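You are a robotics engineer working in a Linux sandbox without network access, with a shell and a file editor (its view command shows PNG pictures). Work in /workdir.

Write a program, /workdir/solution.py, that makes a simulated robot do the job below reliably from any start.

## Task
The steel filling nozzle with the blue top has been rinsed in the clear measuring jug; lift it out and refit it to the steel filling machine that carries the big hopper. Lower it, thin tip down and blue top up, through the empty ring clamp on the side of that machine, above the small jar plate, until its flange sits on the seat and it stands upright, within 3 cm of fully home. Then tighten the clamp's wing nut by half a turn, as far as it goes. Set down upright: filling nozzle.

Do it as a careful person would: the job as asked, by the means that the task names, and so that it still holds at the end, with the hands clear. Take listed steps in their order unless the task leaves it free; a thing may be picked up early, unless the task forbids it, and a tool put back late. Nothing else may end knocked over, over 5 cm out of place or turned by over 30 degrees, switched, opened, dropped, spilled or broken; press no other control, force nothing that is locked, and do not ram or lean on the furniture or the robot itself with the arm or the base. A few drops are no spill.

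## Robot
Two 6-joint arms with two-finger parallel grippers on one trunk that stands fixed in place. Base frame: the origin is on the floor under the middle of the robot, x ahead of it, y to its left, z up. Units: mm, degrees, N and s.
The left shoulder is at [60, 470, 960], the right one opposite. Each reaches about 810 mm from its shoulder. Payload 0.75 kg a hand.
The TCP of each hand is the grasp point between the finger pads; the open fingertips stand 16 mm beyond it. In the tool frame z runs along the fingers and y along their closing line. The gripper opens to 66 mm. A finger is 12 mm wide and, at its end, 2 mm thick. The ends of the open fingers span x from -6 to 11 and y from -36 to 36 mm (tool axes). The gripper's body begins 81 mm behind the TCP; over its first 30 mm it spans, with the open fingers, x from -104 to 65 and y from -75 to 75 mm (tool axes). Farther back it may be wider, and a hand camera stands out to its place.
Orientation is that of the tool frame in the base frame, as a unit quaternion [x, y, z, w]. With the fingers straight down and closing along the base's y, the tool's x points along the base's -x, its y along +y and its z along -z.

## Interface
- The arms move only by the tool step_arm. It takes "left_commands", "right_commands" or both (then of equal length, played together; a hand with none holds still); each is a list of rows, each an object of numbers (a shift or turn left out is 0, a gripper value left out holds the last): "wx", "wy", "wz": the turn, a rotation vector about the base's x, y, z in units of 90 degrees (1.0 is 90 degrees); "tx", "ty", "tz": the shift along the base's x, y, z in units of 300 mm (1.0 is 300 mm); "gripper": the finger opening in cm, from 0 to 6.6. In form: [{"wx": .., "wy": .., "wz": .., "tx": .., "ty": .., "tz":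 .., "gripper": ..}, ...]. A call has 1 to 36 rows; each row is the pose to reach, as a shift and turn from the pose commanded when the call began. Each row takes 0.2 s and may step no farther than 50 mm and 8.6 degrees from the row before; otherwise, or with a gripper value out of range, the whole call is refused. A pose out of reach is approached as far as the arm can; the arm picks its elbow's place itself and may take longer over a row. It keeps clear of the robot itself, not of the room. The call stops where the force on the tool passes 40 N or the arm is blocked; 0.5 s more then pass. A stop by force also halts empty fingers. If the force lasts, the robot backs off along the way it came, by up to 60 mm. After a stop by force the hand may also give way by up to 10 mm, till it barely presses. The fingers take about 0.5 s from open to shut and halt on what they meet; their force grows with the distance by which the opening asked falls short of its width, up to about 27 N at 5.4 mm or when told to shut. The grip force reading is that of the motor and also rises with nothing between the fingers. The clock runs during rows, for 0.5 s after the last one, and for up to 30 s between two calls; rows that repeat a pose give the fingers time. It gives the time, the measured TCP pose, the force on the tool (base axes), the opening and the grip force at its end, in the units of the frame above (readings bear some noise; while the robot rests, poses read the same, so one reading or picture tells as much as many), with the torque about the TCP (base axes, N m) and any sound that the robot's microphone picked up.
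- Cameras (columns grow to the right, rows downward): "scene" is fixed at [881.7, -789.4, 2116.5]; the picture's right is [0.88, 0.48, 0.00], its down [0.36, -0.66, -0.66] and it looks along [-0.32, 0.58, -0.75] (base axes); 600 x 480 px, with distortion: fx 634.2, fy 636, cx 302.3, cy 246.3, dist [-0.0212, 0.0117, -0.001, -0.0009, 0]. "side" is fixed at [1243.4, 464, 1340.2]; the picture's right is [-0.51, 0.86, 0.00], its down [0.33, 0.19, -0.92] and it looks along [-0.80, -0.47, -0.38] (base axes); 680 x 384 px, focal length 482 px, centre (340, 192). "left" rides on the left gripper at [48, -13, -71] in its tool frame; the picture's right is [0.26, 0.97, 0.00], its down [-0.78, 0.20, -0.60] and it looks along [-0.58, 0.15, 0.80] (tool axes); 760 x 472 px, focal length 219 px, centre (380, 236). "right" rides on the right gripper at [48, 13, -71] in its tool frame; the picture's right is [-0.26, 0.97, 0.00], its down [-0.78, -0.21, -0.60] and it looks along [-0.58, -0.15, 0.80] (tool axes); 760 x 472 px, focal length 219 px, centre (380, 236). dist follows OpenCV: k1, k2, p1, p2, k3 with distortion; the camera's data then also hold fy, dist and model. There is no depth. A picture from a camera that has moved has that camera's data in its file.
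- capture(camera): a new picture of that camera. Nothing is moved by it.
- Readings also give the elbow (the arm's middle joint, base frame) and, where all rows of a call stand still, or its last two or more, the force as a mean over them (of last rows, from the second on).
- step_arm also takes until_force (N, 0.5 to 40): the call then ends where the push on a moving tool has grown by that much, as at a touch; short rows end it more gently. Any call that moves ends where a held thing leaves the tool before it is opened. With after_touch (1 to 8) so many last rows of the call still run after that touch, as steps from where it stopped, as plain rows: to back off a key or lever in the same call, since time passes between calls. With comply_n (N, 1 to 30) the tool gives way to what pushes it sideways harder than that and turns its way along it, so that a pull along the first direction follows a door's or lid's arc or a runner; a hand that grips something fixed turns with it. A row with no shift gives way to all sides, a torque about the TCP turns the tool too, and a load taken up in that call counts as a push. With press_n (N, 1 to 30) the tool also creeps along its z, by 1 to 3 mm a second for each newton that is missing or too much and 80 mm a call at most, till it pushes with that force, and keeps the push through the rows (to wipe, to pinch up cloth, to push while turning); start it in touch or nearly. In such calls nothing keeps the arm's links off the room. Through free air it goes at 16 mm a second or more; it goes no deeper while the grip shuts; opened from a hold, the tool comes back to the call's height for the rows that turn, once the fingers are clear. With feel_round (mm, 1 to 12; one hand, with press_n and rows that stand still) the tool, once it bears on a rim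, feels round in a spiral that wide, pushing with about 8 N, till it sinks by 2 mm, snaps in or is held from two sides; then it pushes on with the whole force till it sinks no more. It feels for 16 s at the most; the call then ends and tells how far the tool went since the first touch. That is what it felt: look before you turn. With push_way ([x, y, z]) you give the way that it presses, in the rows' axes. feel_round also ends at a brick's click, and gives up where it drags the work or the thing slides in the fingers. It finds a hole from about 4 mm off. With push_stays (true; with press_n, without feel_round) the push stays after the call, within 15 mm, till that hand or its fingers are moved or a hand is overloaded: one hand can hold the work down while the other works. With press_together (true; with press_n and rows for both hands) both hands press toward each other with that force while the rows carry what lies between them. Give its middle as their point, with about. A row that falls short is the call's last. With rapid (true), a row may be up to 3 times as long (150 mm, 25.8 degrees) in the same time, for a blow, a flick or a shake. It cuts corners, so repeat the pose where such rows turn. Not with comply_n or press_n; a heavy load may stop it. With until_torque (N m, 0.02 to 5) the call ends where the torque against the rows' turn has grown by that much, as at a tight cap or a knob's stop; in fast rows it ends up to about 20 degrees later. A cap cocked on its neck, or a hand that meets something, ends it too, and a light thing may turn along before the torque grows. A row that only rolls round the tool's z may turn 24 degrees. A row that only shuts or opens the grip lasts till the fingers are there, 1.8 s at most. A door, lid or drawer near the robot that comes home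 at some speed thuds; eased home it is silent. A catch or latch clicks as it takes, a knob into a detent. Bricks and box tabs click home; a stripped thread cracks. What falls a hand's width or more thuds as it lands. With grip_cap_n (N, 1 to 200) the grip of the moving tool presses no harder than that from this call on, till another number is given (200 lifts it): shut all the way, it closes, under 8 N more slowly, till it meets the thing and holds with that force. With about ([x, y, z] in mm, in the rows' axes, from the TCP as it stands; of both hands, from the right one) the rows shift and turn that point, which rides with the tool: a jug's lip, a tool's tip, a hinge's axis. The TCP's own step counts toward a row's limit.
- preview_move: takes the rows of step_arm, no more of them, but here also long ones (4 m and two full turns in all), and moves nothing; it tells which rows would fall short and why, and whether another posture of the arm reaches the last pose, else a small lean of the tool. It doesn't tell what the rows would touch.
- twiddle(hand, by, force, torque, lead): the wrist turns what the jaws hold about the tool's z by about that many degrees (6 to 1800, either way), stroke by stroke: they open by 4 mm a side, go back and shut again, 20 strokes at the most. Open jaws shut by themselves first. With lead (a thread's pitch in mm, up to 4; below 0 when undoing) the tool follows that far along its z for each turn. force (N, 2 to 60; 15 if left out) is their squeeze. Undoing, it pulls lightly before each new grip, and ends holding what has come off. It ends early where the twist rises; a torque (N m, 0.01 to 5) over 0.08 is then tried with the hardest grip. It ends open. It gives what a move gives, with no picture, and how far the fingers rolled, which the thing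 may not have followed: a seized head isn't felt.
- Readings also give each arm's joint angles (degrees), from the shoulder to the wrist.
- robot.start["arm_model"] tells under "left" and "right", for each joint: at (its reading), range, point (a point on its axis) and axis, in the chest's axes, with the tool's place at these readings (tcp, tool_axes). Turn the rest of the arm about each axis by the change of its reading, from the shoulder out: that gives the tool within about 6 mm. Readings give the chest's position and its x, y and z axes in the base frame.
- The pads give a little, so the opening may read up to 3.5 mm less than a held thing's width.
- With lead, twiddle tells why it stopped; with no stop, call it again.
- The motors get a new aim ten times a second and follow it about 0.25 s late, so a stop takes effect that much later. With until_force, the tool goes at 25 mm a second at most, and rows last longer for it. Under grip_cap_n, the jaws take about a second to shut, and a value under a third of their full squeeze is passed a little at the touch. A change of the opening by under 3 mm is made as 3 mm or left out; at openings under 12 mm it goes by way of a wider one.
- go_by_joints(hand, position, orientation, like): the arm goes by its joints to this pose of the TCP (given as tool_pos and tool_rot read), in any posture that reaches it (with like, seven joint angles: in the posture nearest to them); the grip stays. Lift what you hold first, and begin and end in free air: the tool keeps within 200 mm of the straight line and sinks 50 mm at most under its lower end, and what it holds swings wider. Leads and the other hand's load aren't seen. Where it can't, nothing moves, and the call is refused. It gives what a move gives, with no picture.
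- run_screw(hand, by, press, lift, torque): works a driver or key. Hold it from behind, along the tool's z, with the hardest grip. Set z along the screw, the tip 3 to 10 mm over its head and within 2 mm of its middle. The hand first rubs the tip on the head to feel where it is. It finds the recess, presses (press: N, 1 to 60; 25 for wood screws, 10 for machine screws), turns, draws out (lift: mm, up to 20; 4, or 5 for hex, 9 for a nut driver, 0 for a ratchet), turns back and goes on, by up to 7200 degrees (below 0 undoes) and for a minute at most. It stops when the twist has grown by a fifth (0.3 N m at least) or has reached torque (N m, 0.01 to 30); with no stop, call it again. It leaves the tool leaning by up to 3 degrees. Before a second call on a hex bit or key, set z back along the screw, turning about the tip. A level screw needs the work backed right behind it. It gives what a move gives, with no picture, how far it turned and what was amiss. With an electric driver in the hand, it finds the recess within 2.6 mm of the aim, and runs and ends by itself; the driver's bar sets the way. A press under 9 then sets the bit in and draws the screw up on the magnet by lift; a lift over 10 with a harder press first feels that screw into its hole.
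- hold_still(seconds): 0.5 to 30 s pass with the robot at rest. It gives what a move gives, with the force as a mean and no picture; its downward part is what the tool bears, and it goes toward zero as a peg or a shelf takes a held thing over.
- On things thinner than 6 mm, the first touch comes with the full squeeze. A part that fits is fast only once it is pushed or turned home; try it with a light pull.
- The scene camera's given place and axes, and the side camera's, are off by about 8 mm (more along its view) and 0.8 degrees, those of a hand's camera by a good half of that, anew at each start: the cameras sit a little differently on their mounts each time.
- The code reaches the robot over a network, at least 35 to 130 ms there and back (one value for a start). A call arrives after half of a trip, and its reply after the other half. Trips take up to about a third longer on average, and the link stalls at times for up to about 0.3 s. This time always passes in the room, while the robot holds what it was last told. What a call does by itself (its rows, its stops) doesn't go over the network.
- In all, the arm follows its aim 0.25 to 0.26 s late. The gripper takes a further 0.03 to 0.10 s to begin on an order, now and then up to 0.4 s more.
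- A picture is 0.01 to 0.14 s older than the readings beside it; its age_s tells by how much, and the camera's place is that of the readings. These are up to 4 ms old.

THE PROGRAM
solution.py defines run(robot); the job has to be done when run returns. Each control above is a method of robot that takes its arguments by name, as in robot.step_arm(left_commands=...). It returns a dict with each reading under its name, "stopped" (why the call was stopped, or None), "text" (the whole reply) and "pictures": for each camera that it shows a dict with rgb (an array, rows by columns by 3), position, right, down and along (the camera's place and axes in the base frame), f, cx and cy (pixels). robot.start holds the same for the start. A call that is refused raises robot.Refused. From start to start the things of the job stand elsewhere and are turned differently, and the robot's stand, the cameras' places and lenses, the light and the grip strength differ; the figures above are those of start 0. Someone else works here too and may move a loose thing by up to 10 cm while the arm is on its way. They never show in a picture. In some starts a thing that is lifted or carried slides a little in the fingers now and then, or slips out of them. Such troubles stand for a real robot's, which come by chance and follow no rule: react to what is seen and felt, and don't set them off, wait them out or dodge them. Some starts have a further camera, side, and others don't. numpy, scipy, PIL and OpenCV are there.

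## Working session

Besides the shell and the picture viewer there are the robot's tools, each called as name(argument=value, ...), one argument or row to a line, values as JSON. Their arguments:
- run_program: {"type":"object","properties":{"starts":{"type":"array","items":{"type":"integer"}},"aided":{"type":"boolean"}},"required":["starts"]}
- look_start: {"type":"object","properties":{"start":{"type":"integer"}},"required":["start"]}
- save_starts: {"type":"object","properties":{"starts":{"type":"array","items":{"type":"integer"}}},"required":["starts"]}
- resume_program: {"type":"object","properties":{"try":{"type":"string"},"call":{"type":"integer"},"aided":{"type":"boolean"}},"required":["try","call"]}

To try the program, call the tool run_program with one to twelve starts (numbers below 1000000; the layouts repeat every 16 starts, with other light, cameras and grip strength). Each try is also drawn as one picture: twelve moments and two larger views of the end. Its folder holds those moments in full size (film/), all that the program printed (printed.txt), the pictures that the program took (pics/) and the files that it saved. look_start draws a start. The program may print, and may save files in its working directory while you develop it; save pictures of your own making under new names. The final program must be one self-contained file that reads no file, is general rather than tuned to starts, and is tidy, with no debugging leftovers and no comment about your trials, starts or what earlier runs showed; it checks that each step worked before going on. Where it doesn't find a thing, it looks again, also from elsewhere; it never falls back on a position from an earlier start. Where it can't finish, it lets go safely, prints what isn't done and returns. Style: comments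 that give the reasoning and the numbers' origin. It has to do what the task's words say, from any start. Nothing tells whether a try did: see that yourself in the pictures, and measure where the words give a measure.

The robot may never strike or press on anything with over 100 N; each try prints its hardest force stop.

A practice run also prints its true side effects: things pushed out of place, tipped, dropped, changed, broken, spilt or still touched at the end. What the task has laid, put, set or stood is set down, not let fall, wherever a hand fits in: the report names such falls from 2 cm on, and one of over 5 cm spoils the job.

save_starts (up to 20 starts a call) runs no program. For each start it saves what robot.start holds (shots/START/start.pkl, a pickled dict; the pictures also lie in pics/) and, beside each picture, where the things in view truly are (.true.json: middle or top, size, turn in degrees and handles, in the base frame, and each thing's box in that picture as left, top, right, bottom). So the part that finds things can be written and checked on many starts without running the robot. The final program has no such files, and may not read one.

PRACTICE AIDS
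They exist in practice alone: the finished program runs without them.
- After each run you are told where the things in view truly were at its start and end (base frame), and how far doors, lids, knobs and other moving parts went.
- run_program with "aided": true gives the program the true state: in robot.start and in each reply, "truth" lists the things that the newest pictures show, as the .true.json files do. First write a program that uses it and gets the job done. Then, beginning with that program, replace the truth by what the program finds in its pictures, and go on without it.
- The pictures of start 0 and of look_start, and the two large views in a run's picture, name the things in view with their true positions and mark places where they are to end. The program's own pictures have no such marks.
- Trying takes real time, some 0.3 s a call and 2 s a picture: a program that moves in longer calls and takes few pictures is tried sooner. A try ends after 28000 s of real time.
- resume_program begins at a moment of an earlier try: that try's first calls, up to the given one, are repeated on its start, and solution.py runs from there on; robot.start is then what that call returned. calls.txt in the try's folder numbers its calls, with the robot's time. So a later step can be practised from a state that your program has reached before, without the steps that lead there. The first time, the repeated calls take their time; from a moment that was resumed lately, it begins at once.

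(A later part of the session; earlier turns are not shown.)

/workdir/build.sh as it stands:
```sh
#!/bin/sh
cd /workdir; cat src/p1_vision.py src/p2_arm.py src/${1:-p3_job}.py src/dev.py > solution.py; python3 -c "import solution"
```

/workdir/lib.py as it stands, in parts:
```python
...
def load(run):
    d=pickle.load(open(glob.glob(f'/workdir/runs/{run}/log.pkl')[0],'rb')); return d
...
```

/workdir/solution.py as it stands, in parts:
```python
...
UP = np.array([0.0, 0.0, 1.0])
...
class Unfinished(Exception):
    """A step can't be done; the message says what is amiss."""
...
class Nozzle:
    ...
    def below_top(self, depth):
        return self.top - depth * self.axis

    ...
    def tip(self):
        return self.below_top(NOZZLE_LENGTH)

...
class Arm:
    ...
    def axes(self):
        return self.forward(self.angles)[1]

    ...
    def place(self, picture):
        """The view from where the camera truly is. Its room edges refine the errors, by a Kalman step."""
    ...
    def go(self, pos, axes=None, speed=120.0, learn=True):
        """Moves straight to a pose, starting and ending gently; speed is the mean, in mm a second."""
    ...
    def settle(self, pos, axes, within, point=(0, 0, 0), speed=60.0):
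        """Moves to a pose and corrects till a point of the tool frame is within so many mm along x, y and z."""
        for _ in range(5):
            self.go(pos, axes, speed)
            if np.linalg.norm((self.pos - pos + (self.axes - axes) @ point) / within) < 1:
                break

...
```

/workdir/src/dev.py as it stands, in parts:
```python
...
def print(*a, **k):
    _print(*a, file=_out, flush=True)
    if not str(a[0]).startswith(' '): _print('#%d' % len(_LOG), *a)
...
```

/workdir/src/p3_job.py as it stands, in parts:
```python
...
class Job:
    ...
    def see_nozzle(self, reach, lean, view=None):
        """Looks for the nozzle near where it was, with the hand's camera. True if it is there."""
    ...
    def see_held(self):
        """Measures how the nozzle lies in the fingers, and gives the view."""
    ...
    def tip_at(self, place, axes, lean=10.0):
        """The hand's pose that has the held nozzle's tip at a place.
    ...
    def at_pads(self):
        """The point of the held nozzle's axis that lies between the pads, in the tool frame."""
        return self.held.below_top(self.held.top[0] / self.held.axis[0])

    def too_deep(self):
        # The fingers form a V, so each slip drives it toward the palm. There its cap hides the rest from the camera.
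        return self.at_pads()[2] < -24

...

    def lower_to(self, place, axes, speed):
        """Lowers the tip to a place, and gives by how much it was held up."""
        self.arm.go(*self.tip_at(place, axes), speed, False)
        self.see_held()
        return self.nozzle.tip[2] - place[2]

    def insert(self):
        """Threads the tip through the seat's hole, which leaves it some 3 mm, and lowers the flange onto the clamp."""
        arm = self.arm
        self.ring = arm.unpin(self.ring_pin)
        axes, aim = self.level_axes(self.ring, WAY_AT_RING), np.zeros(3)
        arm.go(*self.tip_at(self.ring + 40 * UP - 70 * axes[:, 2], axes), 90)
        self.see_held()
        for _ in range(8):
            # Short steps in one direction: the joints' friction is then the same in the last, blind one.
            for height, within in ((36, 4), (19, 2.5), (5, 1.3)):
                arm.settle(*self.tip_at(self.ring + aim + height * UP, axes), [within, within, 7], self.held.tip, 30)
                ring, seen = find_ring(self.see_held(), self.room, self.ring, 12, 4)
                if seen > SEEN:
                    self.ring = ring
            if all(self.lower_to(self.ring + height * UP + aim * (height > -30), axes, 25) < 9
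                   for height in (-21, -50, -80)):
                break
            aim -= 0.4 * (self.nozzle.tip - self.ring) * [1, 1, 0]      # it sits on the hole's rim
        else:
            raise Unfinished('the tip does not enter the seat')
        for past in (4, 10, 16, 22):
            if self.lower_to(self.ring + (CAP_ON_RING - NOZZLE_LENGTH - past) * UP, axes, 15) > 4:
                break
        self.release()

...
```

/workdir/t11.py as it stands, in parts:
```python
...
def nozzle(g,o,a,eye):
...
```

run_program(
  starts=[3,4,8,1,15,2],
  aided=true,
)

```text
start 3: the program ran to its end; ended at 140 s after 92 calls; force stops 0; side effects: none; picture: runs/028_start3/film.png
truly, at the start (base frame, mm): wide filling nozzle middle [314.0, -80.0, 968.0], turned -90.0 degrees; nozzle holder top [650.0, 120.0, 918.0], turned -90.0 degrees; clamp wing nut middle [624.0, 72.0, 1023.0], turned to 180.0 degrees (shut 0.0, open 180.0); jar cap middle [545.0, -475.0, 886.0], turned -50.0 degrees; fill button middle [575.0, 280.0, 951.0], slid to -0.0 (shut 0.0, open 3.0); nozzle clamp middle [633.0, 110.0, 1024.0], turned to 0.0 degrees (shut 0.0, open 40.0); jar cap middle [555.0, -390.0, 886.0], turned -90.0 degrees; lotion jug middle [314.0, -95.0, 920.0], turned -90.0 degrees; filled cream jar middle [545.0, -475.0, 868.0], turned -50.0 degrees; filled cream jar middle [555.0, -390.0, 868.0], turned -90.0 degrees; rear clamp half middle [667.0, 110.0, 1024.0], turned to 0.0 degrees (shut 0.0, open 40.0); dose dial middle [575.0, 410.0, 955.0], turned to 120.0 degrees (shut 0.0, open 120.0); jar puck middle [580.0, -625.0, 892.0], turned -87.0 degrees; open cream jar middle [560.0, -275.0, 868.0], turned -15.0 degrees
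truly, at the end (base frame, mm): wide filling nozzle middle [649.0, 120.0, 1044.0], turned -90.0 degrees; nozzle holder top [650.0, 120.0, 918.0], turned -90.0 degrees; clamp wing nut middle [623.0, 72.0, 1023.0], turned to -0.0 degrees (shut 0.0, open 180.0); nozzle clamp middle [632.0, 110.0, 1024.0], turned to 0.3 degrees (shut 0.0, open 40.0); rear clamp half middle [668.0, 110.0, 1024.0], turned to 0.3 degrees (shut 0.0, open 40.0); fill button middle [575.0, 280.0, 951.0], slid to -0.0 (shut 0.0, open 3.0); lotion jug middle [313.0, -95.0, 920.0], turned -90.0 degrees; purge cup middle [750.0, 10.0, 876.0], turned -90.0 degrees; hopper lid middle [750.0, 275.0, 1282.0], turned -90.0 degrees; open cream jar middle [545.0, -190.0, 868.0], turned -40.0 degrees; jar cap middle [545.0, -475.0, 886.0], turned -50.0 degrees; dose dial middle [575.0, 410.0, 955.0], turned to 120.0 degrees (shut 0.0, open 120.0); jar cap middle [555.0, -390.0, 886.0], turned -90.0 degrees; filled cream jar middle [545.0, -475.0, 868.0], turned -50.0 degrees; filled cream jar middle [555.0, -390.0, 868.0], turned -90.0 degrees; fine filling nozzle middle [905.0, 210.0, 974.0], turned -90.0 degrees
truly, parts that move: clamp wing nut turns from 0 (shut) to 180 (open) degrees: 180 at the start, -0 to 180 on the way, -0 at the end; fill button slides from 0 (shut) to 3 (open) mm: -0 at the start, -0 to -0 on the way, -0 at the end; nozzle clamp turns from 0 (shut) to 40 (open) degrees: 0 at the start, 0 to 0.3 on the way, 0.3 at the end; rear clamp half turns from 0 (shut) to 40 (open) degrees: 0 at the start, 0 to 0.3 on the way, 0.3 at the end; dose dial turns from 0 (shut) to 120 (open) degrees: 120 at the start, 120 to 120 on the way, 120 at the end; filler piston slides from 0 (shut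) to 40 (open) mm: -0 at the start, -0 to -0 on the way, -0 at the end; seals drawer slides from 0 (shut) to 340 (open) mm: 0 at the start, 0 to 0 on the way, 0 at the end
#16 slid [1.8 2.6 2.1] 0.8 deg tip [306.2 -78.8 851.3]
#18 slid [-0.3  0.1 -3. ] 0.8 deg tip [304.8 -80.3 851.7]
#18 stand from #16 lean 0.8
#24 stand from #21 lean 11.6
#24 The nozzle slid too deep into the fingers; taking it afresh.
#30 nozzle moved [-26.8 -14.8 -19.6] lean 27
#39 slid [2.4 0.9 2.2] 0.4 deg tip [311.2 -47.5 854.8]
#43 stand from #39 lean 2.6
#55 insert with held [43.9  1.5  1.4] [ 0.8 -0.4] w 25.4
#90 stroke from #76 (180, np.True_)
#92 Done: the nozzle stands in the ring clamp, and the wing nut is at its stop.
#92 calls 92 real 173 s

start 4: the program ran to its end; ended at 245 s after 157 calls; force stops 0; side effects: filler gasket was pushed out of place; picture: runs/028_start4/film.png
truly, at the start (base frame, mm): wide filling nozzle middle [375.0, -198.0, 968.0], turned -90.0 degrees; nozzle holder top [650.0, -80.0, 918.0], turned -90.0 degrees; clamp wing nut middle [624.0, -128.0, 1023.0], turned to 180.0 degrees (shut 0.0, open 180.0); lotion jug middle [375.0, -213.0, 920.0], turned -90.0 degrees; filler power switch middle [575.0, 340.0, 955.0], turned to 90.0 degrees (shut 0.0, open 90.0); nozzle clamp middle [633.0, -90.0, 1024.0], turned to 0.0 degrees (shut 0.0, open 40.0); rear clamp half middle [667.0, -90.0, 1024.0], turned to 0.0 degrees (shut 0.0, open 40.0); dose dial middle [575.0, 210.0, 955.0], turned to 120.0 degrees (shut 0.0, open 120.0); fill button middle [575.0, 80.0, 951.0], slid to -0.0 (shut 0.0, open 3.0); open cream jar middle [545.0, -390.0, 868.0], turned -40.0 degrees; seals drawer middle [402.0, -270.0, 738.0], slid to 0.0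 (shut 0.0, open 340.0)
truly, at the end (base frame, mm): wide filling nozzle middle [354.0, -180.0, 955.0], turned -155.0 degrees; nozzle holder top [650.0, -80.0, 918.0], turned -90.0 degrees; clamp wing nut middle [624.0, -128.0, 1023.0], turned to 180.0 degrees (shut 0.0, open 180.0); lotion jug middle [374.0, -202.0, 920.0], turned -78.0 degrees; filler power switch middle [575.0, 340.0, 955.0], turned to 90.0 degrees (shut 0.0, open 90.0); nozzle clamp middle [633.0, -90.0, 1024.0], turned to 0.0 degrees (shut 0.0, open 40.0); rear clamp half middle [667.0, -90.0, 1024.0], turned to 0.0 degrees (shut 0.0, open 40.0); dose dial middle [575.0, 210.0, 955.0], turned to 120.0 degrees (shut 0.0, open 120.0); fill button middle [575.0, 80.0, 951.0], slid to -0.0 (shut 0.0, open 3.0)
truly, parts that move: clamp wing nut turns from 0 (shut) to 180 (open) degrees: 180 at the start, 180 to 180 on the way, 180 at the end; filler power switch turns from 0 (shut) to 90 (open) degrees: 90 at the start, 90 to 90 on the way, 90 at the end; nozzle clamp turns from 0 (shut) to 40 (open) degrees: 0 at the start, 0 to 0 on the way, 0 at the end; rear clamp half turns from 0 (shut) to 40 (open) degrees: 0 at the start, 0 to 0 on the way, 0 at the end; dose dial turns from 0 (shut) to 120 (open) degrees: 120 at the start, 120 to 120 on the way, 120 at the end; fill button slides from 0 (shut) to 3 (open) mm: -0 at the start, -0 to -0 on the way, -0 at the end; seals drawer slides from 0 (shut) to 340 (open) mm: 0 at the start, 0 to 0 on the way, 0 at the end; filler piston slides from 0 (shut) to 40 (open) mm: -0 at the start, -0 to -0 on the way, -0 at the end
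#18 stand from #16 lean 0.3
#24 stand from #21 lean 10.8
#24 The nozzle slid too deep into the fingers; taking it afresh.
#30 nozzle moved [-46.6  10.3 -24. ] lean 28
#43 slid [ -2.2   0.2 -13.9] 3.4 deg tip [ 393.9 -218.7  853.5]
#43 stand from #39 lean 5.6
#47 slid [-2.2 -0.1  2.6] 0.7 deg tip [ 400.3 -216.4  853.5]
#47 slide_grip from #43 held [ 40.5  -0.5 -11.1] [-0.4  0.4] lean 6.1
#51 slid [-2.7  0.1 -3.4] 0.9 deg tip [ 376.9 -202.4  883. ]
#59 insert with held [ 37.9  -0.4 -14.5] [-0.3 -0.7] w 21.0
#61 slid [-4.6  0.  -7.6] 2.7 deg tip [ 595.9 -109.7 1056.3]
#74 lower_to from #72 CAUGHT [  3.1   1.  -70.4]
#84 lower_to from #82 CAUGHT [  2.3   0.2 -37.4]
#94 lower_to from #92 CAUGHT [  2.2   0.9 -36.5]
#105 slid [-3.3  0.1 -5.5] 1.9 deg tip [659.9 -81.1 989.5]
#105 lower_to from #103 CAUGHT [  4.4   0.4 -35.5]
#115 lower_to from #113 CAUGHT [  3.8   0.5 -35.4]
#124 lower_to from #122 CAUGHT [-3.9  0.9 -1.6]
#135 lower_to from #133 CAUGHT [  2.7   1.1 -30.2]
#143 lower_to from #141 CAUGHT [-5.3 -0.5  1.2]
#148 nozzle not seen
#150 nozzle not seen
#153 nozzle not seen
#153 stand from #150 lean 10.8
#157 Not done: the nozzle is not refitted and the wing nut is not tightened (the tip does not enter the seat).
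#157 calls 157 real 336 s

start 8: the program ran to its end; ended at 143 s after 97 calls; force stops 0; side effects: none; picture: runs/028_start8/film.png
truly, at the start (base frame, mm): wide filling nozzle middle [475.0, -17.0, 968.0], turned -90.0 degrees; nozzle holder top [750.0, 320.0, 918.0], turned -90.0 degrees; clamp wing nut middle [724.0, 272.0, 1023.0], turned to 180.0 degrees (shut 0.0, open 180.0); lotion jug middle [475.0, -32.0, 920.0], turned -90.0 degrees
truly, at the end (base frame, mm): wide filling nozzle middle [749.0, 320.0, 1044.0], turned -149.0 degrees; nozzle holder top [750.0, 320.0, 918.0], turned -90.0 degrees; clamp wing nut middle [724.0, 272.0, 1023.0], turned to -0.0 degrees (shut 0.0, open 180.0); nozzle clamp middle [733.0, 310.0, 1024.0], turned to 0.1 degrees (shut 0.0, open 40.0); rear clamp half middle [767.0, 310.0, 1024.0], turned to 0.1 degrees (shut 0.0, open 40.0); fill button middle [675.0, 480.0, 951.0], slid to -0.0 (shut 0.0, open 3.0); purge cup middle [850.0, 210.0, 876.0], turned -90.0 degrees; hopper lid middle [850.0, 475.0, 1282.0], turned -90.0 degrees; open cream jar middle [645.0, 10.0, 868.0], turned -40.0 degrees; dose dial middle [675.0, 610.0, 955.0], turned to 120.0 degrees (shut 0.0, open 120.0); lotion jug middle [475.0, -32.0, 920.0], turned -90.0 degrees; seals drawer middle [502.0, 130.0, 738.0], slid to 0.0 (shut 0.0, open 340.0); fine filling nozzle middle [1005.0, 410.0, 974.0], turned -90.0 degrees; open cream jar middle [660.0, -75.0, 868.0], turned -15.0 degrees
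truly, parts that move: clamp wing nut turns from 0 (shut) to 180 (open) degrees: 180 at the start, -0 to 180 on the way, -0 at the end; nozzle clamp turns from 0 (shut) to 40 (open) degrees: 0 at the start, 0 to 0.6 on the way, 0.1 at the end; rear clamp half turns from 0 (shut) to 40 (open) degrees: 0 at the start, 0 to 0.6 on the way, 0.1 at the end; fill button slides from 0 (shut) to 3 (open) mm: -0 at the start, -0 to -0 on the way, -0 at the end; dose dial turns from 0 (shut) to 120 (open) degrees: 120 at the start, 120 to 120 on the way, 120 at the end; seals drawer slides from 0 (shut) to 340 (open) mm: 0 at the start, 0 to 0 on the way, 0 at the end; filler piston slides from 0 (shut) to 40 (open) mm: -0 at the start, -0 to -0 on the way, -0 at the end
#20 slid [ 2.3 -0.5  2.7] 0.2 deg tip [463.6 -17.3 850.2]
#22 stand from #20 lean 0.6
#28 stand from #25 lean 11.3
#28 The nozzle slid too deep into the fingers; taking it afresh.
#34 nozzle moved [-26.7 -22.5 -23.4] lean 27
#43 slid [ 2.  -0.5  3. ] 0.3 deg tip [462.5  13.  851.4]
#47 stand from #43 lean 2.3
#59 insert with held [44.7  0.2  0.4] [0.2 0.2] w 24.4
#95 stroke from #81 (180, np.True_)
#97 Done: the nozzle stands in the ring clamp, and the wing nut is at its stop.
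#97 calls 97 real 172 s

start 1: the program ran to its end; ended at 162 s after 116 calls; force stops 0; side effects: none; picture: runs/028_start1/film.png
truly, at the start (base frame, mm): wide filling nozzle middle [469.0, -30.0, 968.0], turned -90.0 degrees; nozzle holder top [700.0, 170.0, 918.0], turned -90.0 degrees; clamp wing nut middle [674.0, 122.0, 1023.0], turned to 180.0 degrees (shut 0.0, open 180.0); lotion jug middle [469.0, -45.0, 920.0], turned -90.0 degrees; jar cap middle [595.0, -425.0, 886.0], turned -50.0 degrees; nozzle clamp middle [683.0, 160.0, 1024.0], turned to 0.0 degrees (shut 0.0, open 40.0); fill button middle [625.0, 330.0, 951.0], slid to -0.0 (shut 0.0, open 3.0); filled cream jar middle [595.0, -425.0, 868.0], turned -50.0 degrees; jar cap middle [605.0, -340.0, 886.0], turned -90.0 degrees; rear clamp half middle [717.0, 160.0, 1024.0], turned to 0.0 degrees (shut 0.0, open 40.0); jar puck middle [630.0, -575.0, 892.0], turned -87.0 degrees; filled cream jar middle [605.0, -340.0, 868.0], turned -90.0 degrees
truly, at the end (base frame, mm): wide filling nozzle middle [699.0, 171.0, 1044.0], turned -119.0 degrees; nozzle holder top [700.0, 170.0, 918.0], turned -90.0 degrees; clamp wing nut middle [674.0, 122.0, 1023.0], turned to -0.0 degrees (shut 0.0, open 180.0); nozzle clamp middle [683.0, 160.0, 1024.0], turned to 0.0 degrees (shut 0.0, open 40.0); rear clamp half middle [717.0, 160.0, 1024.0], turned to 0.0 degrees (shut 0.0, open 40.0); fill button middle [625.0, 330.0, 951.0], slid to -0.0 (shut 0.0, open 3.0); lotion jug middle [469.0, -44.0, 920.0], turned -90.0 degrees; purge cup middle [800.0, 60.0, 876.0], turned -90.0 degrees; hopper lid middle [800.0, 325.0, 1282.0], turned -90.0 degrees; open cream jar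 middle [595.0, -140.0, 868.0], turned -40.0 degrees; dose dial middle [625.0, 460.0, 955.0], turned to 120.0 degrees (shut 0.0, open 120.0); jar cap middle [595.0, -425.0, 886.0], turned -50.0 degrees; seals drawer middle [452.0, -20.0, 738.0], slid to 0.0 (shut 0.0, open 340.0); fine filling nozzle middle [955.0, 260.0, 974.0], turned -90.0 degrees; filled cream jar middle [595.0, -425.0, 868.0], turned -50.0 degrees; open cream jar middle [610.0, -225.0, 868.0], turned -15.0 degrees
truly, parts that move: clamp wing nut turns from 0 (shut) to 180 (open) degrees: 180 at the start, -0 to 180 on the way, -0 at the end; nozzle clamp turns from 0 (shut) to 40 (open) degrees: 0 at the start, 0 to 0.1 on the way, 0 at the end; fill button slides from 0 (shut) to 3 (open) mm: -0 at the start, -0 to -0 on the way, -0 at the end; rear clamp half turns from 0 (shut) to 40 (open) degrees: 0 at the start, 0 to 0.1 on the way, 0 at the end; dose dial turns from 0 (shut) to 120 (open) degrees: 120 at the start, 120 to 120 on the way, 120 at the end; filler piston slides from 0 (shut) to 40 (open) mm: -0 at the start, -0 to -0 on the way, -0 at the end; seals drawer slides from 0 (shut) to 340 (open) mm: 0 at the start, 0 to 0 on the way, 0 at the end; filler power switch turns from 0 (shut) to 90 (open) degrees: 90 at the start, 90 to 90 on the way, 90 at the end
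#19 stand from #17 lean 0.8
#25 stand from #22 lean 11.5
#25 The nozzle slid too deep into the fingers; taking it afresh.
#31 nozzle moved [-18.5 -20.9 -24.1] lean 27
#45 stand from #41 lean 2.5
#57 insert with held [42.9  0.   0.4] [ 0.1 -0.1] w 23.6
#68 lower_to from #66 CAUGHT [ 1.   4.8 -5.9]
#103 stroke from #91 (170, False)
#114 stroke from #103 (180, np.True_)
#116 Done: the nozzle stands in the ring clamp, and the wing nut is at its stop.
#116 calls 116 real 203 s

start 15: the program ran to its end; ended at 132 s after 91 calls; force stops 0; side effects: none; picture: runs/028_start15/film.png
truly, at the start (base frame, mm): wide filling nozzle middle [375.0, -622.0, 968.0], turned -90.0 degrees; nozzle holder top [650.0, -480.0, 918.0], turned -90.0 degrees; clamp wing nut middle [624.0, -528.0, 1023.0], turned to 180.0 degrees (shut 0.0, open 180.0); fill button middle [575.0, -320.0, 951.0], slid to -0.0 (shut 0.0, open 3.0); dose dial middle [575.0, -190.0, 955.0], turned to 120.0 degrees (shut 0.0, open 120.0); nozzle clamp middle [633.0, -490.0, 1024.0], turned to 0.0 degrees (shut 0.0, open 40.0); lotion jug middle [375.0, -637.0, 920.0], turned -90.0 degrees; filler power switch middle [575.0, -60.0, 955.0], turned to 90.0 degrees (shut 0.0, open 90.0); rear clamp half middle [667.0, -490.0, 1024.0], turned to 0.0 degrees (shut 0.0, open 40.0)
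truly, at the end (base frame, mm): wide filling nozzle middle [650.0, -481.0, 1044.0], turned -78.0 degrees; nozzle holder top [650.0, -480.0, 918.0], turned -90.0 degrees; clamp wing nut middle [624.0, -528.0, 1023.0], turned to -0.0 degrees (shut 0.0, open 180.0); nozzle clamp middle [633.0, -490.0, 1024.0], turned to -0.0 degrees (shut 0.0, open 40.0); rear clamp half middle [667.0, -490.0, 1024.0], turned to -0.0 degrees (shut 0.0, open 40.0); lotion jug middle [375.0, -636.0, 920.0], turned -90.0 degrees; fill button middle [575.0, -320.0, 951.0], slid to -0.0 (shut 0.0, open 3.0); purge cup middle [750.0, -590.0, 876.0], turned -90.0 degrees; hopper lid middle [750.0, -325.0, 1282.0], turned -90.0 degrees; open cream jar middle [545.0, -790.0, 868.0], turned -40.0 degrees; dose dial middle [575.0, -190.0, 955.0], turned to 120.0 degrees (shut 0.0, open 120.0); seals drawer middle [402.0, -670.0, 738.0], slid to 0.0 (shut 0.0, open 340.0); fine filling nozzle middle [905.0, -390.0, 974.0], turned -90.0 degrees; open cream jar middle [560.0, -875.0, 868.0], turned -15.0 degrees
truly, parts that move: clamp wing nut turns from 0 (shut) to 180 (open) degrees: 180 at the start, -0 to 180 on the way, -0 at the end; fill button slides from 0 (shut) to 3 (open) mm: -0 at the start, -0 to -0 on the way, -0 at the end; dose dial turns from 0 (shut) to 120 (open) degrees: 120 at the start, 120 to 120 on the way, 120 at the end; nozzle clamp turns from 0 (shut) to 40 (open) degrees: 0 at the start, 0 to 0.1 on the way, -0 at the end; filler power switch turns from 0 (shut) to 90 (open) degrees: 90 at the start, 90 to 90 on the way, 90 at the end; rear clamp half turns from 0 (shut) to 40 (open) degrees: 0 at the start, 0 to 0.1 on the way, -0 at the end; seals drawer slides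 from 0 (shut) to 340 (open) mm: 0 at the start, 0 to 0 on the way, 0 at the end; filler piston slides from 0 (shut) to 40 (open) mm: -0 at the start, -0 to -0 on the way, -0 at the end
#18 stand from #16 lean 0.9
#24 stand from #21 lean 10.9
#24 The nozzle slid too deep into the fingers; taking it afresh.
#30 nozzle moved [-15.4 -25.3 -22.2] lean 28
#44 stand from #40 lean 2.8
#56 insert with held [42.1  0.  -0.9] [0.2 0.7] w 23.5
#89 stroke from #76 (180, np.True_)
#91 Done: the nozzle stands in the ring clamp, and the wing nut is at its stop.
#91 calls 91 real 168 s

start 2: the program ran to its end; ended at 132 s after 90 calls; force stops 0; side effects: none; picture: runs/028_start2/film.png
truly, at the start (base frame, mm): wide filling nozzle middle [382.0, 170.0, 968.0], turned -90.0 degrees; nozzle holder top [700.0, 370.0, 918.0], turned -90.0 degrees; clamp wing nut middle [674.0, 322.0, 1023.0], turned to 180.0 degrees (shut 0.0, open 180.0); lotion jug middle [382.0, 155.0, 920.0], turned -90.0 degrees; nozzle clamp middle [683.0, 360.0, 1024.0], turned to 0.0 degrees (shut 0.0, open 40.0); fill button middle [625.0, 530.0, 951.0], slid to -0.0 (shut 0.0, open 3.0); check scale tare button middle [579.0, -610.0, 867.0], slid to -0.0 (shut 0.0, open 2.0); rear clamp half middle [717.0, 360.0, 1024.0], turned to 0.0 degrees (shut 0.0, open 40.0); jar puck middle [630.0, -375.0, 892.0], turned -87.0 degrees
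truly, at the end (base frame, mm): wide filling nozzle middle [700.0, 369.0, 1044.0], turned 137.0 degrees; nozzle holder top [700.0, 370.0, 918.0], turned -90.0 degrees; clamp wing nut middle [674.0, 322.0, 1023.0], turned to -0.0 degrees (shut 0.0, open 180.0); nozzle clamp middle [683.0, 360.0, 1024.0], turned to 0.0 degrees (shut 0.0, open 40.0); rear clamp half middle [717.0, 360.0, 1024.0], turned to 0.0 degrees (shut 0.0, open 40.0); fill button middle [625.0, 530.0, 951.0], slid to -0.0 (shut 0.0, open 3.0); lotion jug middle [382.0, 155.0, 920.0], turned -90.0 degrees; purge cup middle [800.0, 260.0, 876.0], turned -90.0 degrees; hopper lid middle [800.0, 525.0, 1282.0], turned -90.0 degrees; open cream jar middle [595.0, 60.0, 868.0], turned -40.0 degrees; dose dial middle [625.0, 660.0, 955.0], turned to 120.0 degrees (shut 0.0, open 120.0); fine filling nozzle middle [955.0, 460.0, 974.0], turned -90.0 degrees; open cream jar middle [610.0, -25.0, 868.0], turned -15.0 degrees; check scale tare button middle [579.0, -610.0, 867.0], slid to -0.0 (shut 0.0, open 2.0); jar puck middle [630.0, -375.0, 892.0], turned -87.0 degrees
truly, parts that move: clamp wing nut turns from 0 (shut) to 180 (open) degrees: 180 at the start, -0 to 180 on the way, -0 at the end; nozzle clamp turns from 0 (shut) to 40 (open) degrees: 0 at the start, 0 to 0.1 on the way, 0 at the end; fill button slides from 0 (shut) to 3 (open) mm: -0 at the start, -0 to -0 on the way, -0 at the end; check scale tare button slides from 0 (shut) to 2 (open) mm: -0 at the start, -0 to -0 on the way, -0 at the end; rear clamp half turns from 0 (shut) to 40 (open) degrees: 0 at the start, 0 to 0.1 on the way, 0 at the end; dose dial turns from 0 (shut) to 120 (open) degrees: 120 at the start, 120 to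 120 on the way, 120 at the end; seals drawer slides from 0 (shut) to 340 (open) mm: 0 at the start, 0 to 0 on the way, 0 at the end; filler piston slides from 0 (shut) to 40 (open) mm: -0 at the start, -0 to -0 on the way, -0 at the end
#16 slid [ 2.1 -0.1  2.4] 0.3 deg tip [386.9 168.  849.6]
#18 stand from #16 lean 1.0
#24 stand from #21 lean 11.5
#24 The nozzle slid too deep into the fingers; taking it afresh.
#30 nozzle moved [-17.  -25.7 -23.6] lean 28
#39 slid [2.2 0.4 2.9] 0.3 deg tip [386.7 199.1 853.9]
#43 stand from #39 lean 2.2
#55 insert with held [42.8 -0.1  1.9] [0.4 0.2] w 25.4
#57 slid [-0.6 -0.8 -4.7] 1.8 deg tip [ 636.8  359.1 1054.7]
#88 stroke from #75 (180, np.True_)
#90 Done: the nozzle stands in the ring clamp, and the wing nut is at its stop.
#90 calls 90 real 157 s
```

```bash
cd /workdir; sed -n '/insert with held/,/#86 /p' runs/028_start4/dev.txt | grep -v ' look ' | cut -c1-160 | head -70
```

```text
insert with held [ 37.9  -0.4 -14.5] [-0.3 -0.7] w 21.0
  #60 t88 go [ 605.8 -103.8 1256.4] err [ 0.4 -0.8 -3.7] [-0.8  0.2 -0.4] dq [ 0.1  0.   0.4 -0.6 -0.5  0. ] -+-++- F[-14 -14  -7] w19.7/26
      truth [584.0, -108.0, 1171.0] tilt 2 [1054.0, 1289.0] [('clamp ', 180.0), ('nozzle', 0.0), ('lotion', [375.0, -212.0, 920.0])]
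     nozzle [ 586.1 -110.5 1288.1] [-2.4 -0.2] 0.64 lean range 5
     nozzle [ 586.1 -110.5 1288.1] [-2.4 -0.2] 0.64 lean range 35
slid [-4.6  0.  -7.6] 2.7 deg tip [ 595.9 -109.7 1056.3]
  #62 t92 go [ 644.2  -88.3 1256.4] err [ 1.4  0.4 -0.5] [0.3 0.3 0.2] dq [-0.1  0.4 -0.6  1.8  0.1 -1.4] -+--++ F[-9 -7  0] w19.7/25
      truth [634.0, -87.0, 1173.0] tilt 10 [1053.0, 1293.0] [('clamp ', 180.0), ('nozzle', 0.0), ('lotion', [375.0, -212.0, 920.0])]
     nozzle [ 622.8  -96.8 1287.6] [-8.8 -4. ] 0.60 lean range 5
     nozzle [ 622.8  -96.8 1287.6] [-8.8 -4. ] 0.60 lean range 35
     ring [ 656.8  -82.6 1023.3] vs guess [-0.8  0.1  0.9] 0.55
  #64 t94 go [ 643.3  -88.3 1240.3] err [ 1.4 -0.2  0.4] [ 0.1  0.1 -0.2] dq [-0.   0.4 -0.7  1.5 -0.2 -1.4] +-+--+ F[20 14 -7] w19.7/25
      truth [632.0, -87.0, 1157.0] tilt 10 [1037.0, 1277.0] [('clamp ', 180.0), ('nozzle', 0.0), ('lotion', [375.0, -212.0, 920.0])]
     nozzle [ 621.6  -96.8 1271.3] [-9.  -3.8] 0.56 lean range 5
     nozzle [ 622.1  -96.5 1271.7] [-8.7 -3.6] 0.53 lean range 35
     ring [ 657.1  -82.5 1023.2] vs guess [ 0.4  0.1 -0. ] 0.51
  #66 t97 go [ 646.1  -87.2 1226.3] err [-1.   0.3 -0.2] [0.2 0.1 0. ] dq [ 0.1 -0.2  0.3 -0.4 -0.1  0.7] --+-++ F[16 14 -7] w19.7/25
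  #67 t98 go [ 646.1  -87.2 1226.3] err [-0.7 -0.4  0.2] [-0.2 -0.1  0.2] dq [-0.1 -0.3  0.4 -0.9  0.2  0.6] -+-++- F[-6 -4 -2] w19.7/25
      truth [633.0, -87.0, 1144.0] tilt 9 [1024.0, 1264.0] [('clamp ', 180.0), ('nozzle', 0.0), ('lotion', [375.0, -212.0, 920.0])]
     nozzle [ 622.2  -95.4 1258.3] [-8.6 -3.2] 0.56 lean range 5
     nozzle [ 622.9  -95.1 1258.8] [-8.2 -3.1] 0.51 lean range 35
     ring [ 656.1  -81.9 1023.5] vs guess [-1.   0.7  0.2] 0.55
  #69 t101 go [ 653.1  -83.4 1200.9] err [ 0.9  0.5 -3.3] [-0.3  0.1 -0. ] dq [-0.   0.2  0.1 -0.5 -0.   0.3] -+++-- F[3 2 2] w19.7/25
      truth [638.0, -85.0, 1115.0] tilt 7 [996.0, 1235.0] [('clamp ', 180.0), ('nozzle', 0.0), ('lotion', [375.0, -212.0, 920.0])]
     nozzle [ 632.6  -91.2 1230.3] [-6.1 -2.2] 0.60 lean range 5
     nozzle [ 632.6  -91.2 1230.3] [-6.1 -2.2] 0.60 lean range 35
  #71 t104 go [ 661.1  -80.  1171.9] err [ 0.6 -0.1 -4.5] [-0.   0.2 -0.2] dq [ 0.   0.2  0.4 -1.3 -0.2  1.4] -++-++ F[-3 -1  0] w19.7/25
      truth [643.0, -83.0, 1086.0] tilt 5 [968.0, 1205.0] [('clamp ', 180.0), ('nozzle', 0.0), ('lotion', [375.0, -212.0, 920.0])]
     nozzle [ 641.1  -87.7 1202.3] [-4.4 -1.8] 0.57 lean range 5
     nozzle [ 641.1  -87.7 1202.3] [-4.4 -1.8] 0.57 lean range 35
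  #73 t107 go [ 668.   -77.3 1141.4] err [-1.9 -0.4  8.6] [-0.1 -0.7  0.1] dq [ 0.  -0.6 -0.2  0.8  0.1 -1.4] -++++- F[-5 -1  4] w19.7/25
      truth [646.0, -82.0, 1068.0] tilt 4 [950.0, 1186.0] [('clamp ', 180.0), ('nozzle', 0.0), ('lotion', [375.0, -212.0, 920.0])]
     nozzle [ 645.5  -85.  1184.7] [-3.4 -1. ] 0.61 lean range 5
     nozzle [ 645.5  -85.  1184.7] [-3.4 -1. ] 0.61 lean range 35
lower_to from #72 CAUGHT [  3.1   1.  -70.4]
  #75 t113 go [ 641.8  -87.7 1257.1] err [ 0.7  0.  -0.9] [-0.3  0.1  0.1] dq [-0.1  0.1 -0.2  1.3  0.1 -1.4] +--+-- F[ 3  2 -9] w19.7/26
      truth [631.0, -88.0, 1173.0] tilt 10 [1053.0, 1294.0] [('clamp ', 180.0), ('nozzle', 0.0), ('lotion', [375.0, -212.0, 920.0])]
     nozzle [ 618.9  -96.7 1287.5] [-9.2 -3.6] 0.57 lean range 5
     nozzle [ 620.   -95.5 1287.5] [-8.7 -3.2] 0.52 lean range 35
     ring [ 656.5  -81.7 1023.2] vs guess [ 0.3  0.1 -0.3] 0.61
  #77 t116 go [ 642.2  -87.6 1239.8] err [-0.9  1.1  0.9] [ 0.2 -0.   0.2] dq [ 0.1 -0.  -0.1  0.1  0.   0.1] +-+-++ F[19 15 -6] w19.7/25
      truth [629.0, -86.0, 1159.0] tilt 10 [1038.0, 1279.0] [('clamp ', 180.0), ('nozzle', 0.0), ('lotion', [375.0, -212.0, 920.0])]
     nozzle [ 617.6  -95.2 1272.4] [-9.2 -3.9] 0.55 lean range 5
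     nozzle [ 617.7  -95.1 1273.1] [-9.1 -3.8] 0.51 lean range 35
     ring [ 656.2  -81.7 1023.3] vs guess [-0.2 -0.   0.1] 0.57
  #79 t118 go [ 643.   -87.1 1225.8] err [-0.2 -0.7 -0.3] [0.2 0.1 0.2] dq [-0.1 -0.2  0.4 -0.7  0.2  0.9] --+-++ F[20 17 -6] w19.7/25
      truth [630.0, -88.0, 1144.0] tilt 10 [1024.0, 1264.0] [('clamp ', 180.0), ('nozzle', 0.0), ('lotion', [375.0, -212.0, 920.0])]
     nozzle [ 619.3  -96.1 1257.2] [-8.7 -3.8] 0.56 lean range 5
     nozzle [ 619.   -96.2 1258.2] [-8.7 -3.7] 0.52 lean range 35
     ring [ 656.   -81.1 1023.2] vs guess [-0.2  0.7 -0.1] 0.52
  #81 t121 go [ 650.7  -83.3 1200. ] err [ 0.9 -0.2 -3.2] [-0.4  0.2 -0.1] dq [-0.   0.2  0.1  0.3 -0.1 -0.4] -+++-- F[-2  0  0] w19.7/25
      truth [636.0, -86.0, 1116.0] tilt 7 [997.0, 1235.0] [('clamp ', 180.0), ('nozzle', 0.0), ('lotion', [375.0, -212.0, 920.0])]
     nozzle [ 629.3  -92.2 1230.9] [-6.7 -2.4] 0.61 lean range 5
     nozzle [ 629.3  -92.2 1230.9] [-6.7 -2.5] 0.61 lean range 35
  #83 t124 go [ 659.1  -80.1 1171.1] err [-3.1 -1.2 11.2] [ 0.2 -0.8 -0.1] dq [ 0.2 -0.8 -0.2  0.4 -0.3 -0.8] -++-++ F[-9 -5  6] w19.7/25
      truth [640.0, -84.0, 1101.0] tilt 7 [982.0, 1220.0] [('clamp ', 180.0), ('nozzle', 0.0), ('lotion', [375.0, -212.0, 920.0])]
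     nozzle [ 634.   -89.7 1216.4] [-6.  -2.2] 0.61 lean range 5
     nozzle [ 634.   -89.7 1216.4] [-6.  -2.2] 0.61 lean range 35
lower_to from #82 CAUGHT [  2.3   0.2 -37.4]
  #85 t129 go [ 641.1  -86.9 1256.5] err [ 0.6 -0.6  0.3] [ 0.   0.3 -0.3] dq [ 0.   0.2 -0.6  1.4 -0.5 -1.3] +--+-- F[ 7  4 -7] w19.5/25
      truth [629.0, -88.0, 1175.0] tilt 10 [1055.0, 1295.0] [('clamp ', 180.0), ('nozzle', 0.0), ('lotion', [375.0, -212.0, 920.0])]
```

```bash
cd /workdir && python3 - <<'E'
import pickle, numpy as np
L=pickle.load(open('runs/028_start4/log.pkl','rb'))['log']
last={}
for i,(n,kw,r) in enumerate(L):
    for t in r.get('truth') or []:
        if any(k in t['name'] for k in ('gasket','jug','wide filling')) and n=='capture':
            s=(t['centre'],t['yaw'],t['tilt'])
            if last.get(t['name'])!=s and (i<90 or 'wide' not in t['name']): print(i+1,t['name'][:10],*s, t['size'] if 'gasket' in t['name'] else '')
            last[t['name']]=s
E
```

```text
1 wide filli [375.0, -198.0, 968.0] -90.0 0 
1 lotion jug [375.0, -213.0, 920.0] -90.0 0 
16 wide filli [375.0, -197.0, 968.0] -90.0 1 
18 wide filli [376.0, -197.0, 968.0] -89.0 0 
21 wide filli [374.0, -199.0, 973.0] -90.0 0 
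24 wide filli [373.0, -173.0, 967.0] -90.0 11 
30 wide filli [357.0, -184.0, 957.0] -103.0 28 
30 lotion jug [375.0, -212.0, 920.0] -90.0 0 
39 wide filli [357.0, -182.0, 958.0] -103.0 28 
39 lotion jug [375.0, -212.0, 921.0] -90.0 1 
43 wide filli [377.0, -218.0, 968.0] -143.0 6 
43 lotion jug [374.0, -212.0, 920.0] -90.0 0 
47 wide filli [381.0, -216.0, 968.0] -141.0 6 
47 lotion jug [375.0, -212.0, 920.0] -90.0 0 
49 wide filli [383.0, -215.0, 984.0] -141.0 6 
51 wide filli [368.0, -203.0, 998.0] -146.0 1 
53 wide filli [370.0, -203.0, 1025.0] -146.0 1 
55 wide filli [370.0, -203.0, 1062.0] -146.0 0 
57 wide filli [369.0, -203.0, 1100.0] -145.0 0 
59 wide filli [370.0, -203.0, 1139.0] -145.0 0 
61 wide filli [584.0, -108.0, 1171.0] -126.0 2 
63 wide filli [634.0, -87.0, 1173.0] -125.0 10 
65 wide filli [632.0, -87.0, 1157.0] -125.0 10 
68 wide filli [633.0, -87.0, 1144.0] -125.0 9 
70 wide filli [638.0, -85.0, 1115.0] -125.0 7 
70 torn gaske [910.0, -160.0, 850.0] -90.0 0 [50.0, 49.0, 4.0]
72 wide filli [643.0, -83.0, 1086.0] -125.0 5 
74 wide filli [646.0, -82.0, 1068.0] -125.0 4 
76 wide filli [631.0, -88.0, 1173.0] -125.0 10 
78 wide filli [629.0, -86.0, 1159.0] -125.0 10 
80 wide filli [630.0, -88.0, 1144.0] -125.0 10 
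82 wide filli [636.0, -86.0, 1116.0] -125.0 7 
84 wide filli [640.0, -84.0, 1101.0] -125.0 7 
86 wide filli [629.0, -88.0, 1175.0] -125.0 10 
88 wide filli [630.0, -88.0, 1160.0] -125.0 10 
90 wide filli [630.0, -88.0, 1145.0] -125.0 10 
```

```bash
cd /workdir && python3 - <<'E'
p='src/p3_job.py'; s=open(p).read()
old=s[s.index('    def lower_to(self, place, axes, speed):'):s.index('    def insert(self):')]
new='''    def lower_to(self, place, axes, speed):
        """Lowers the tip to a place, and gives by how much it was held up."""
        # Under the seat is a sleeve with 2 mm of play, so the deeper the tip is, the less the nozzle may lean.
        lean = np.degrees(2 / max(self.ring[2] - place[2], 12))
        self.arm.go(*self.tip_at(place, axes, lean), speed, False)
        self.see_held()
        return self.nozzle.tip[2] - place[2]

'''
s=s.replace(old,new)
old=s[s.index("            if all(self.lower_to(self.ring + height * UP + aim"):s.index("        else:\n            raise Unfinished('the tip does not enter the seat')")]
new='''            if self.lower_to(self.ring + aim - 21 * UP, axes, 25) > 9:      # it sits on the hole's rim
                aim -= 0.4 * (self.nozzle.tip - self.ring) * [1, 1, 0]
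            elif all(self.lower_to(self.ring + height * UP, axes, 25) < 9 for height in (-50, -80)):
                break
'''
s=s.replace(old,new)
s=s.replace("self.at_pads()[2] < -24","self.at_pads()[2] < -20")
open(p,'w').write(s)
E
cat > src/x7.py <<'E'

# practice only: take the nozzle high and deep, as after several slides
_app = Job.approach
def _app2(s):
    _app(s); arm = s.arm
    arm.settle(s.nozzle.below_top(33) + 20 * arm.axes[:, 2], arm.axes, 2); s.see_nozzle(60, 35)
Job.approach = _app2
Job.too_deep = lambda s: False
E
./build.sh; cat src/x7.py >> solution.py
```

```text
(no output)
```

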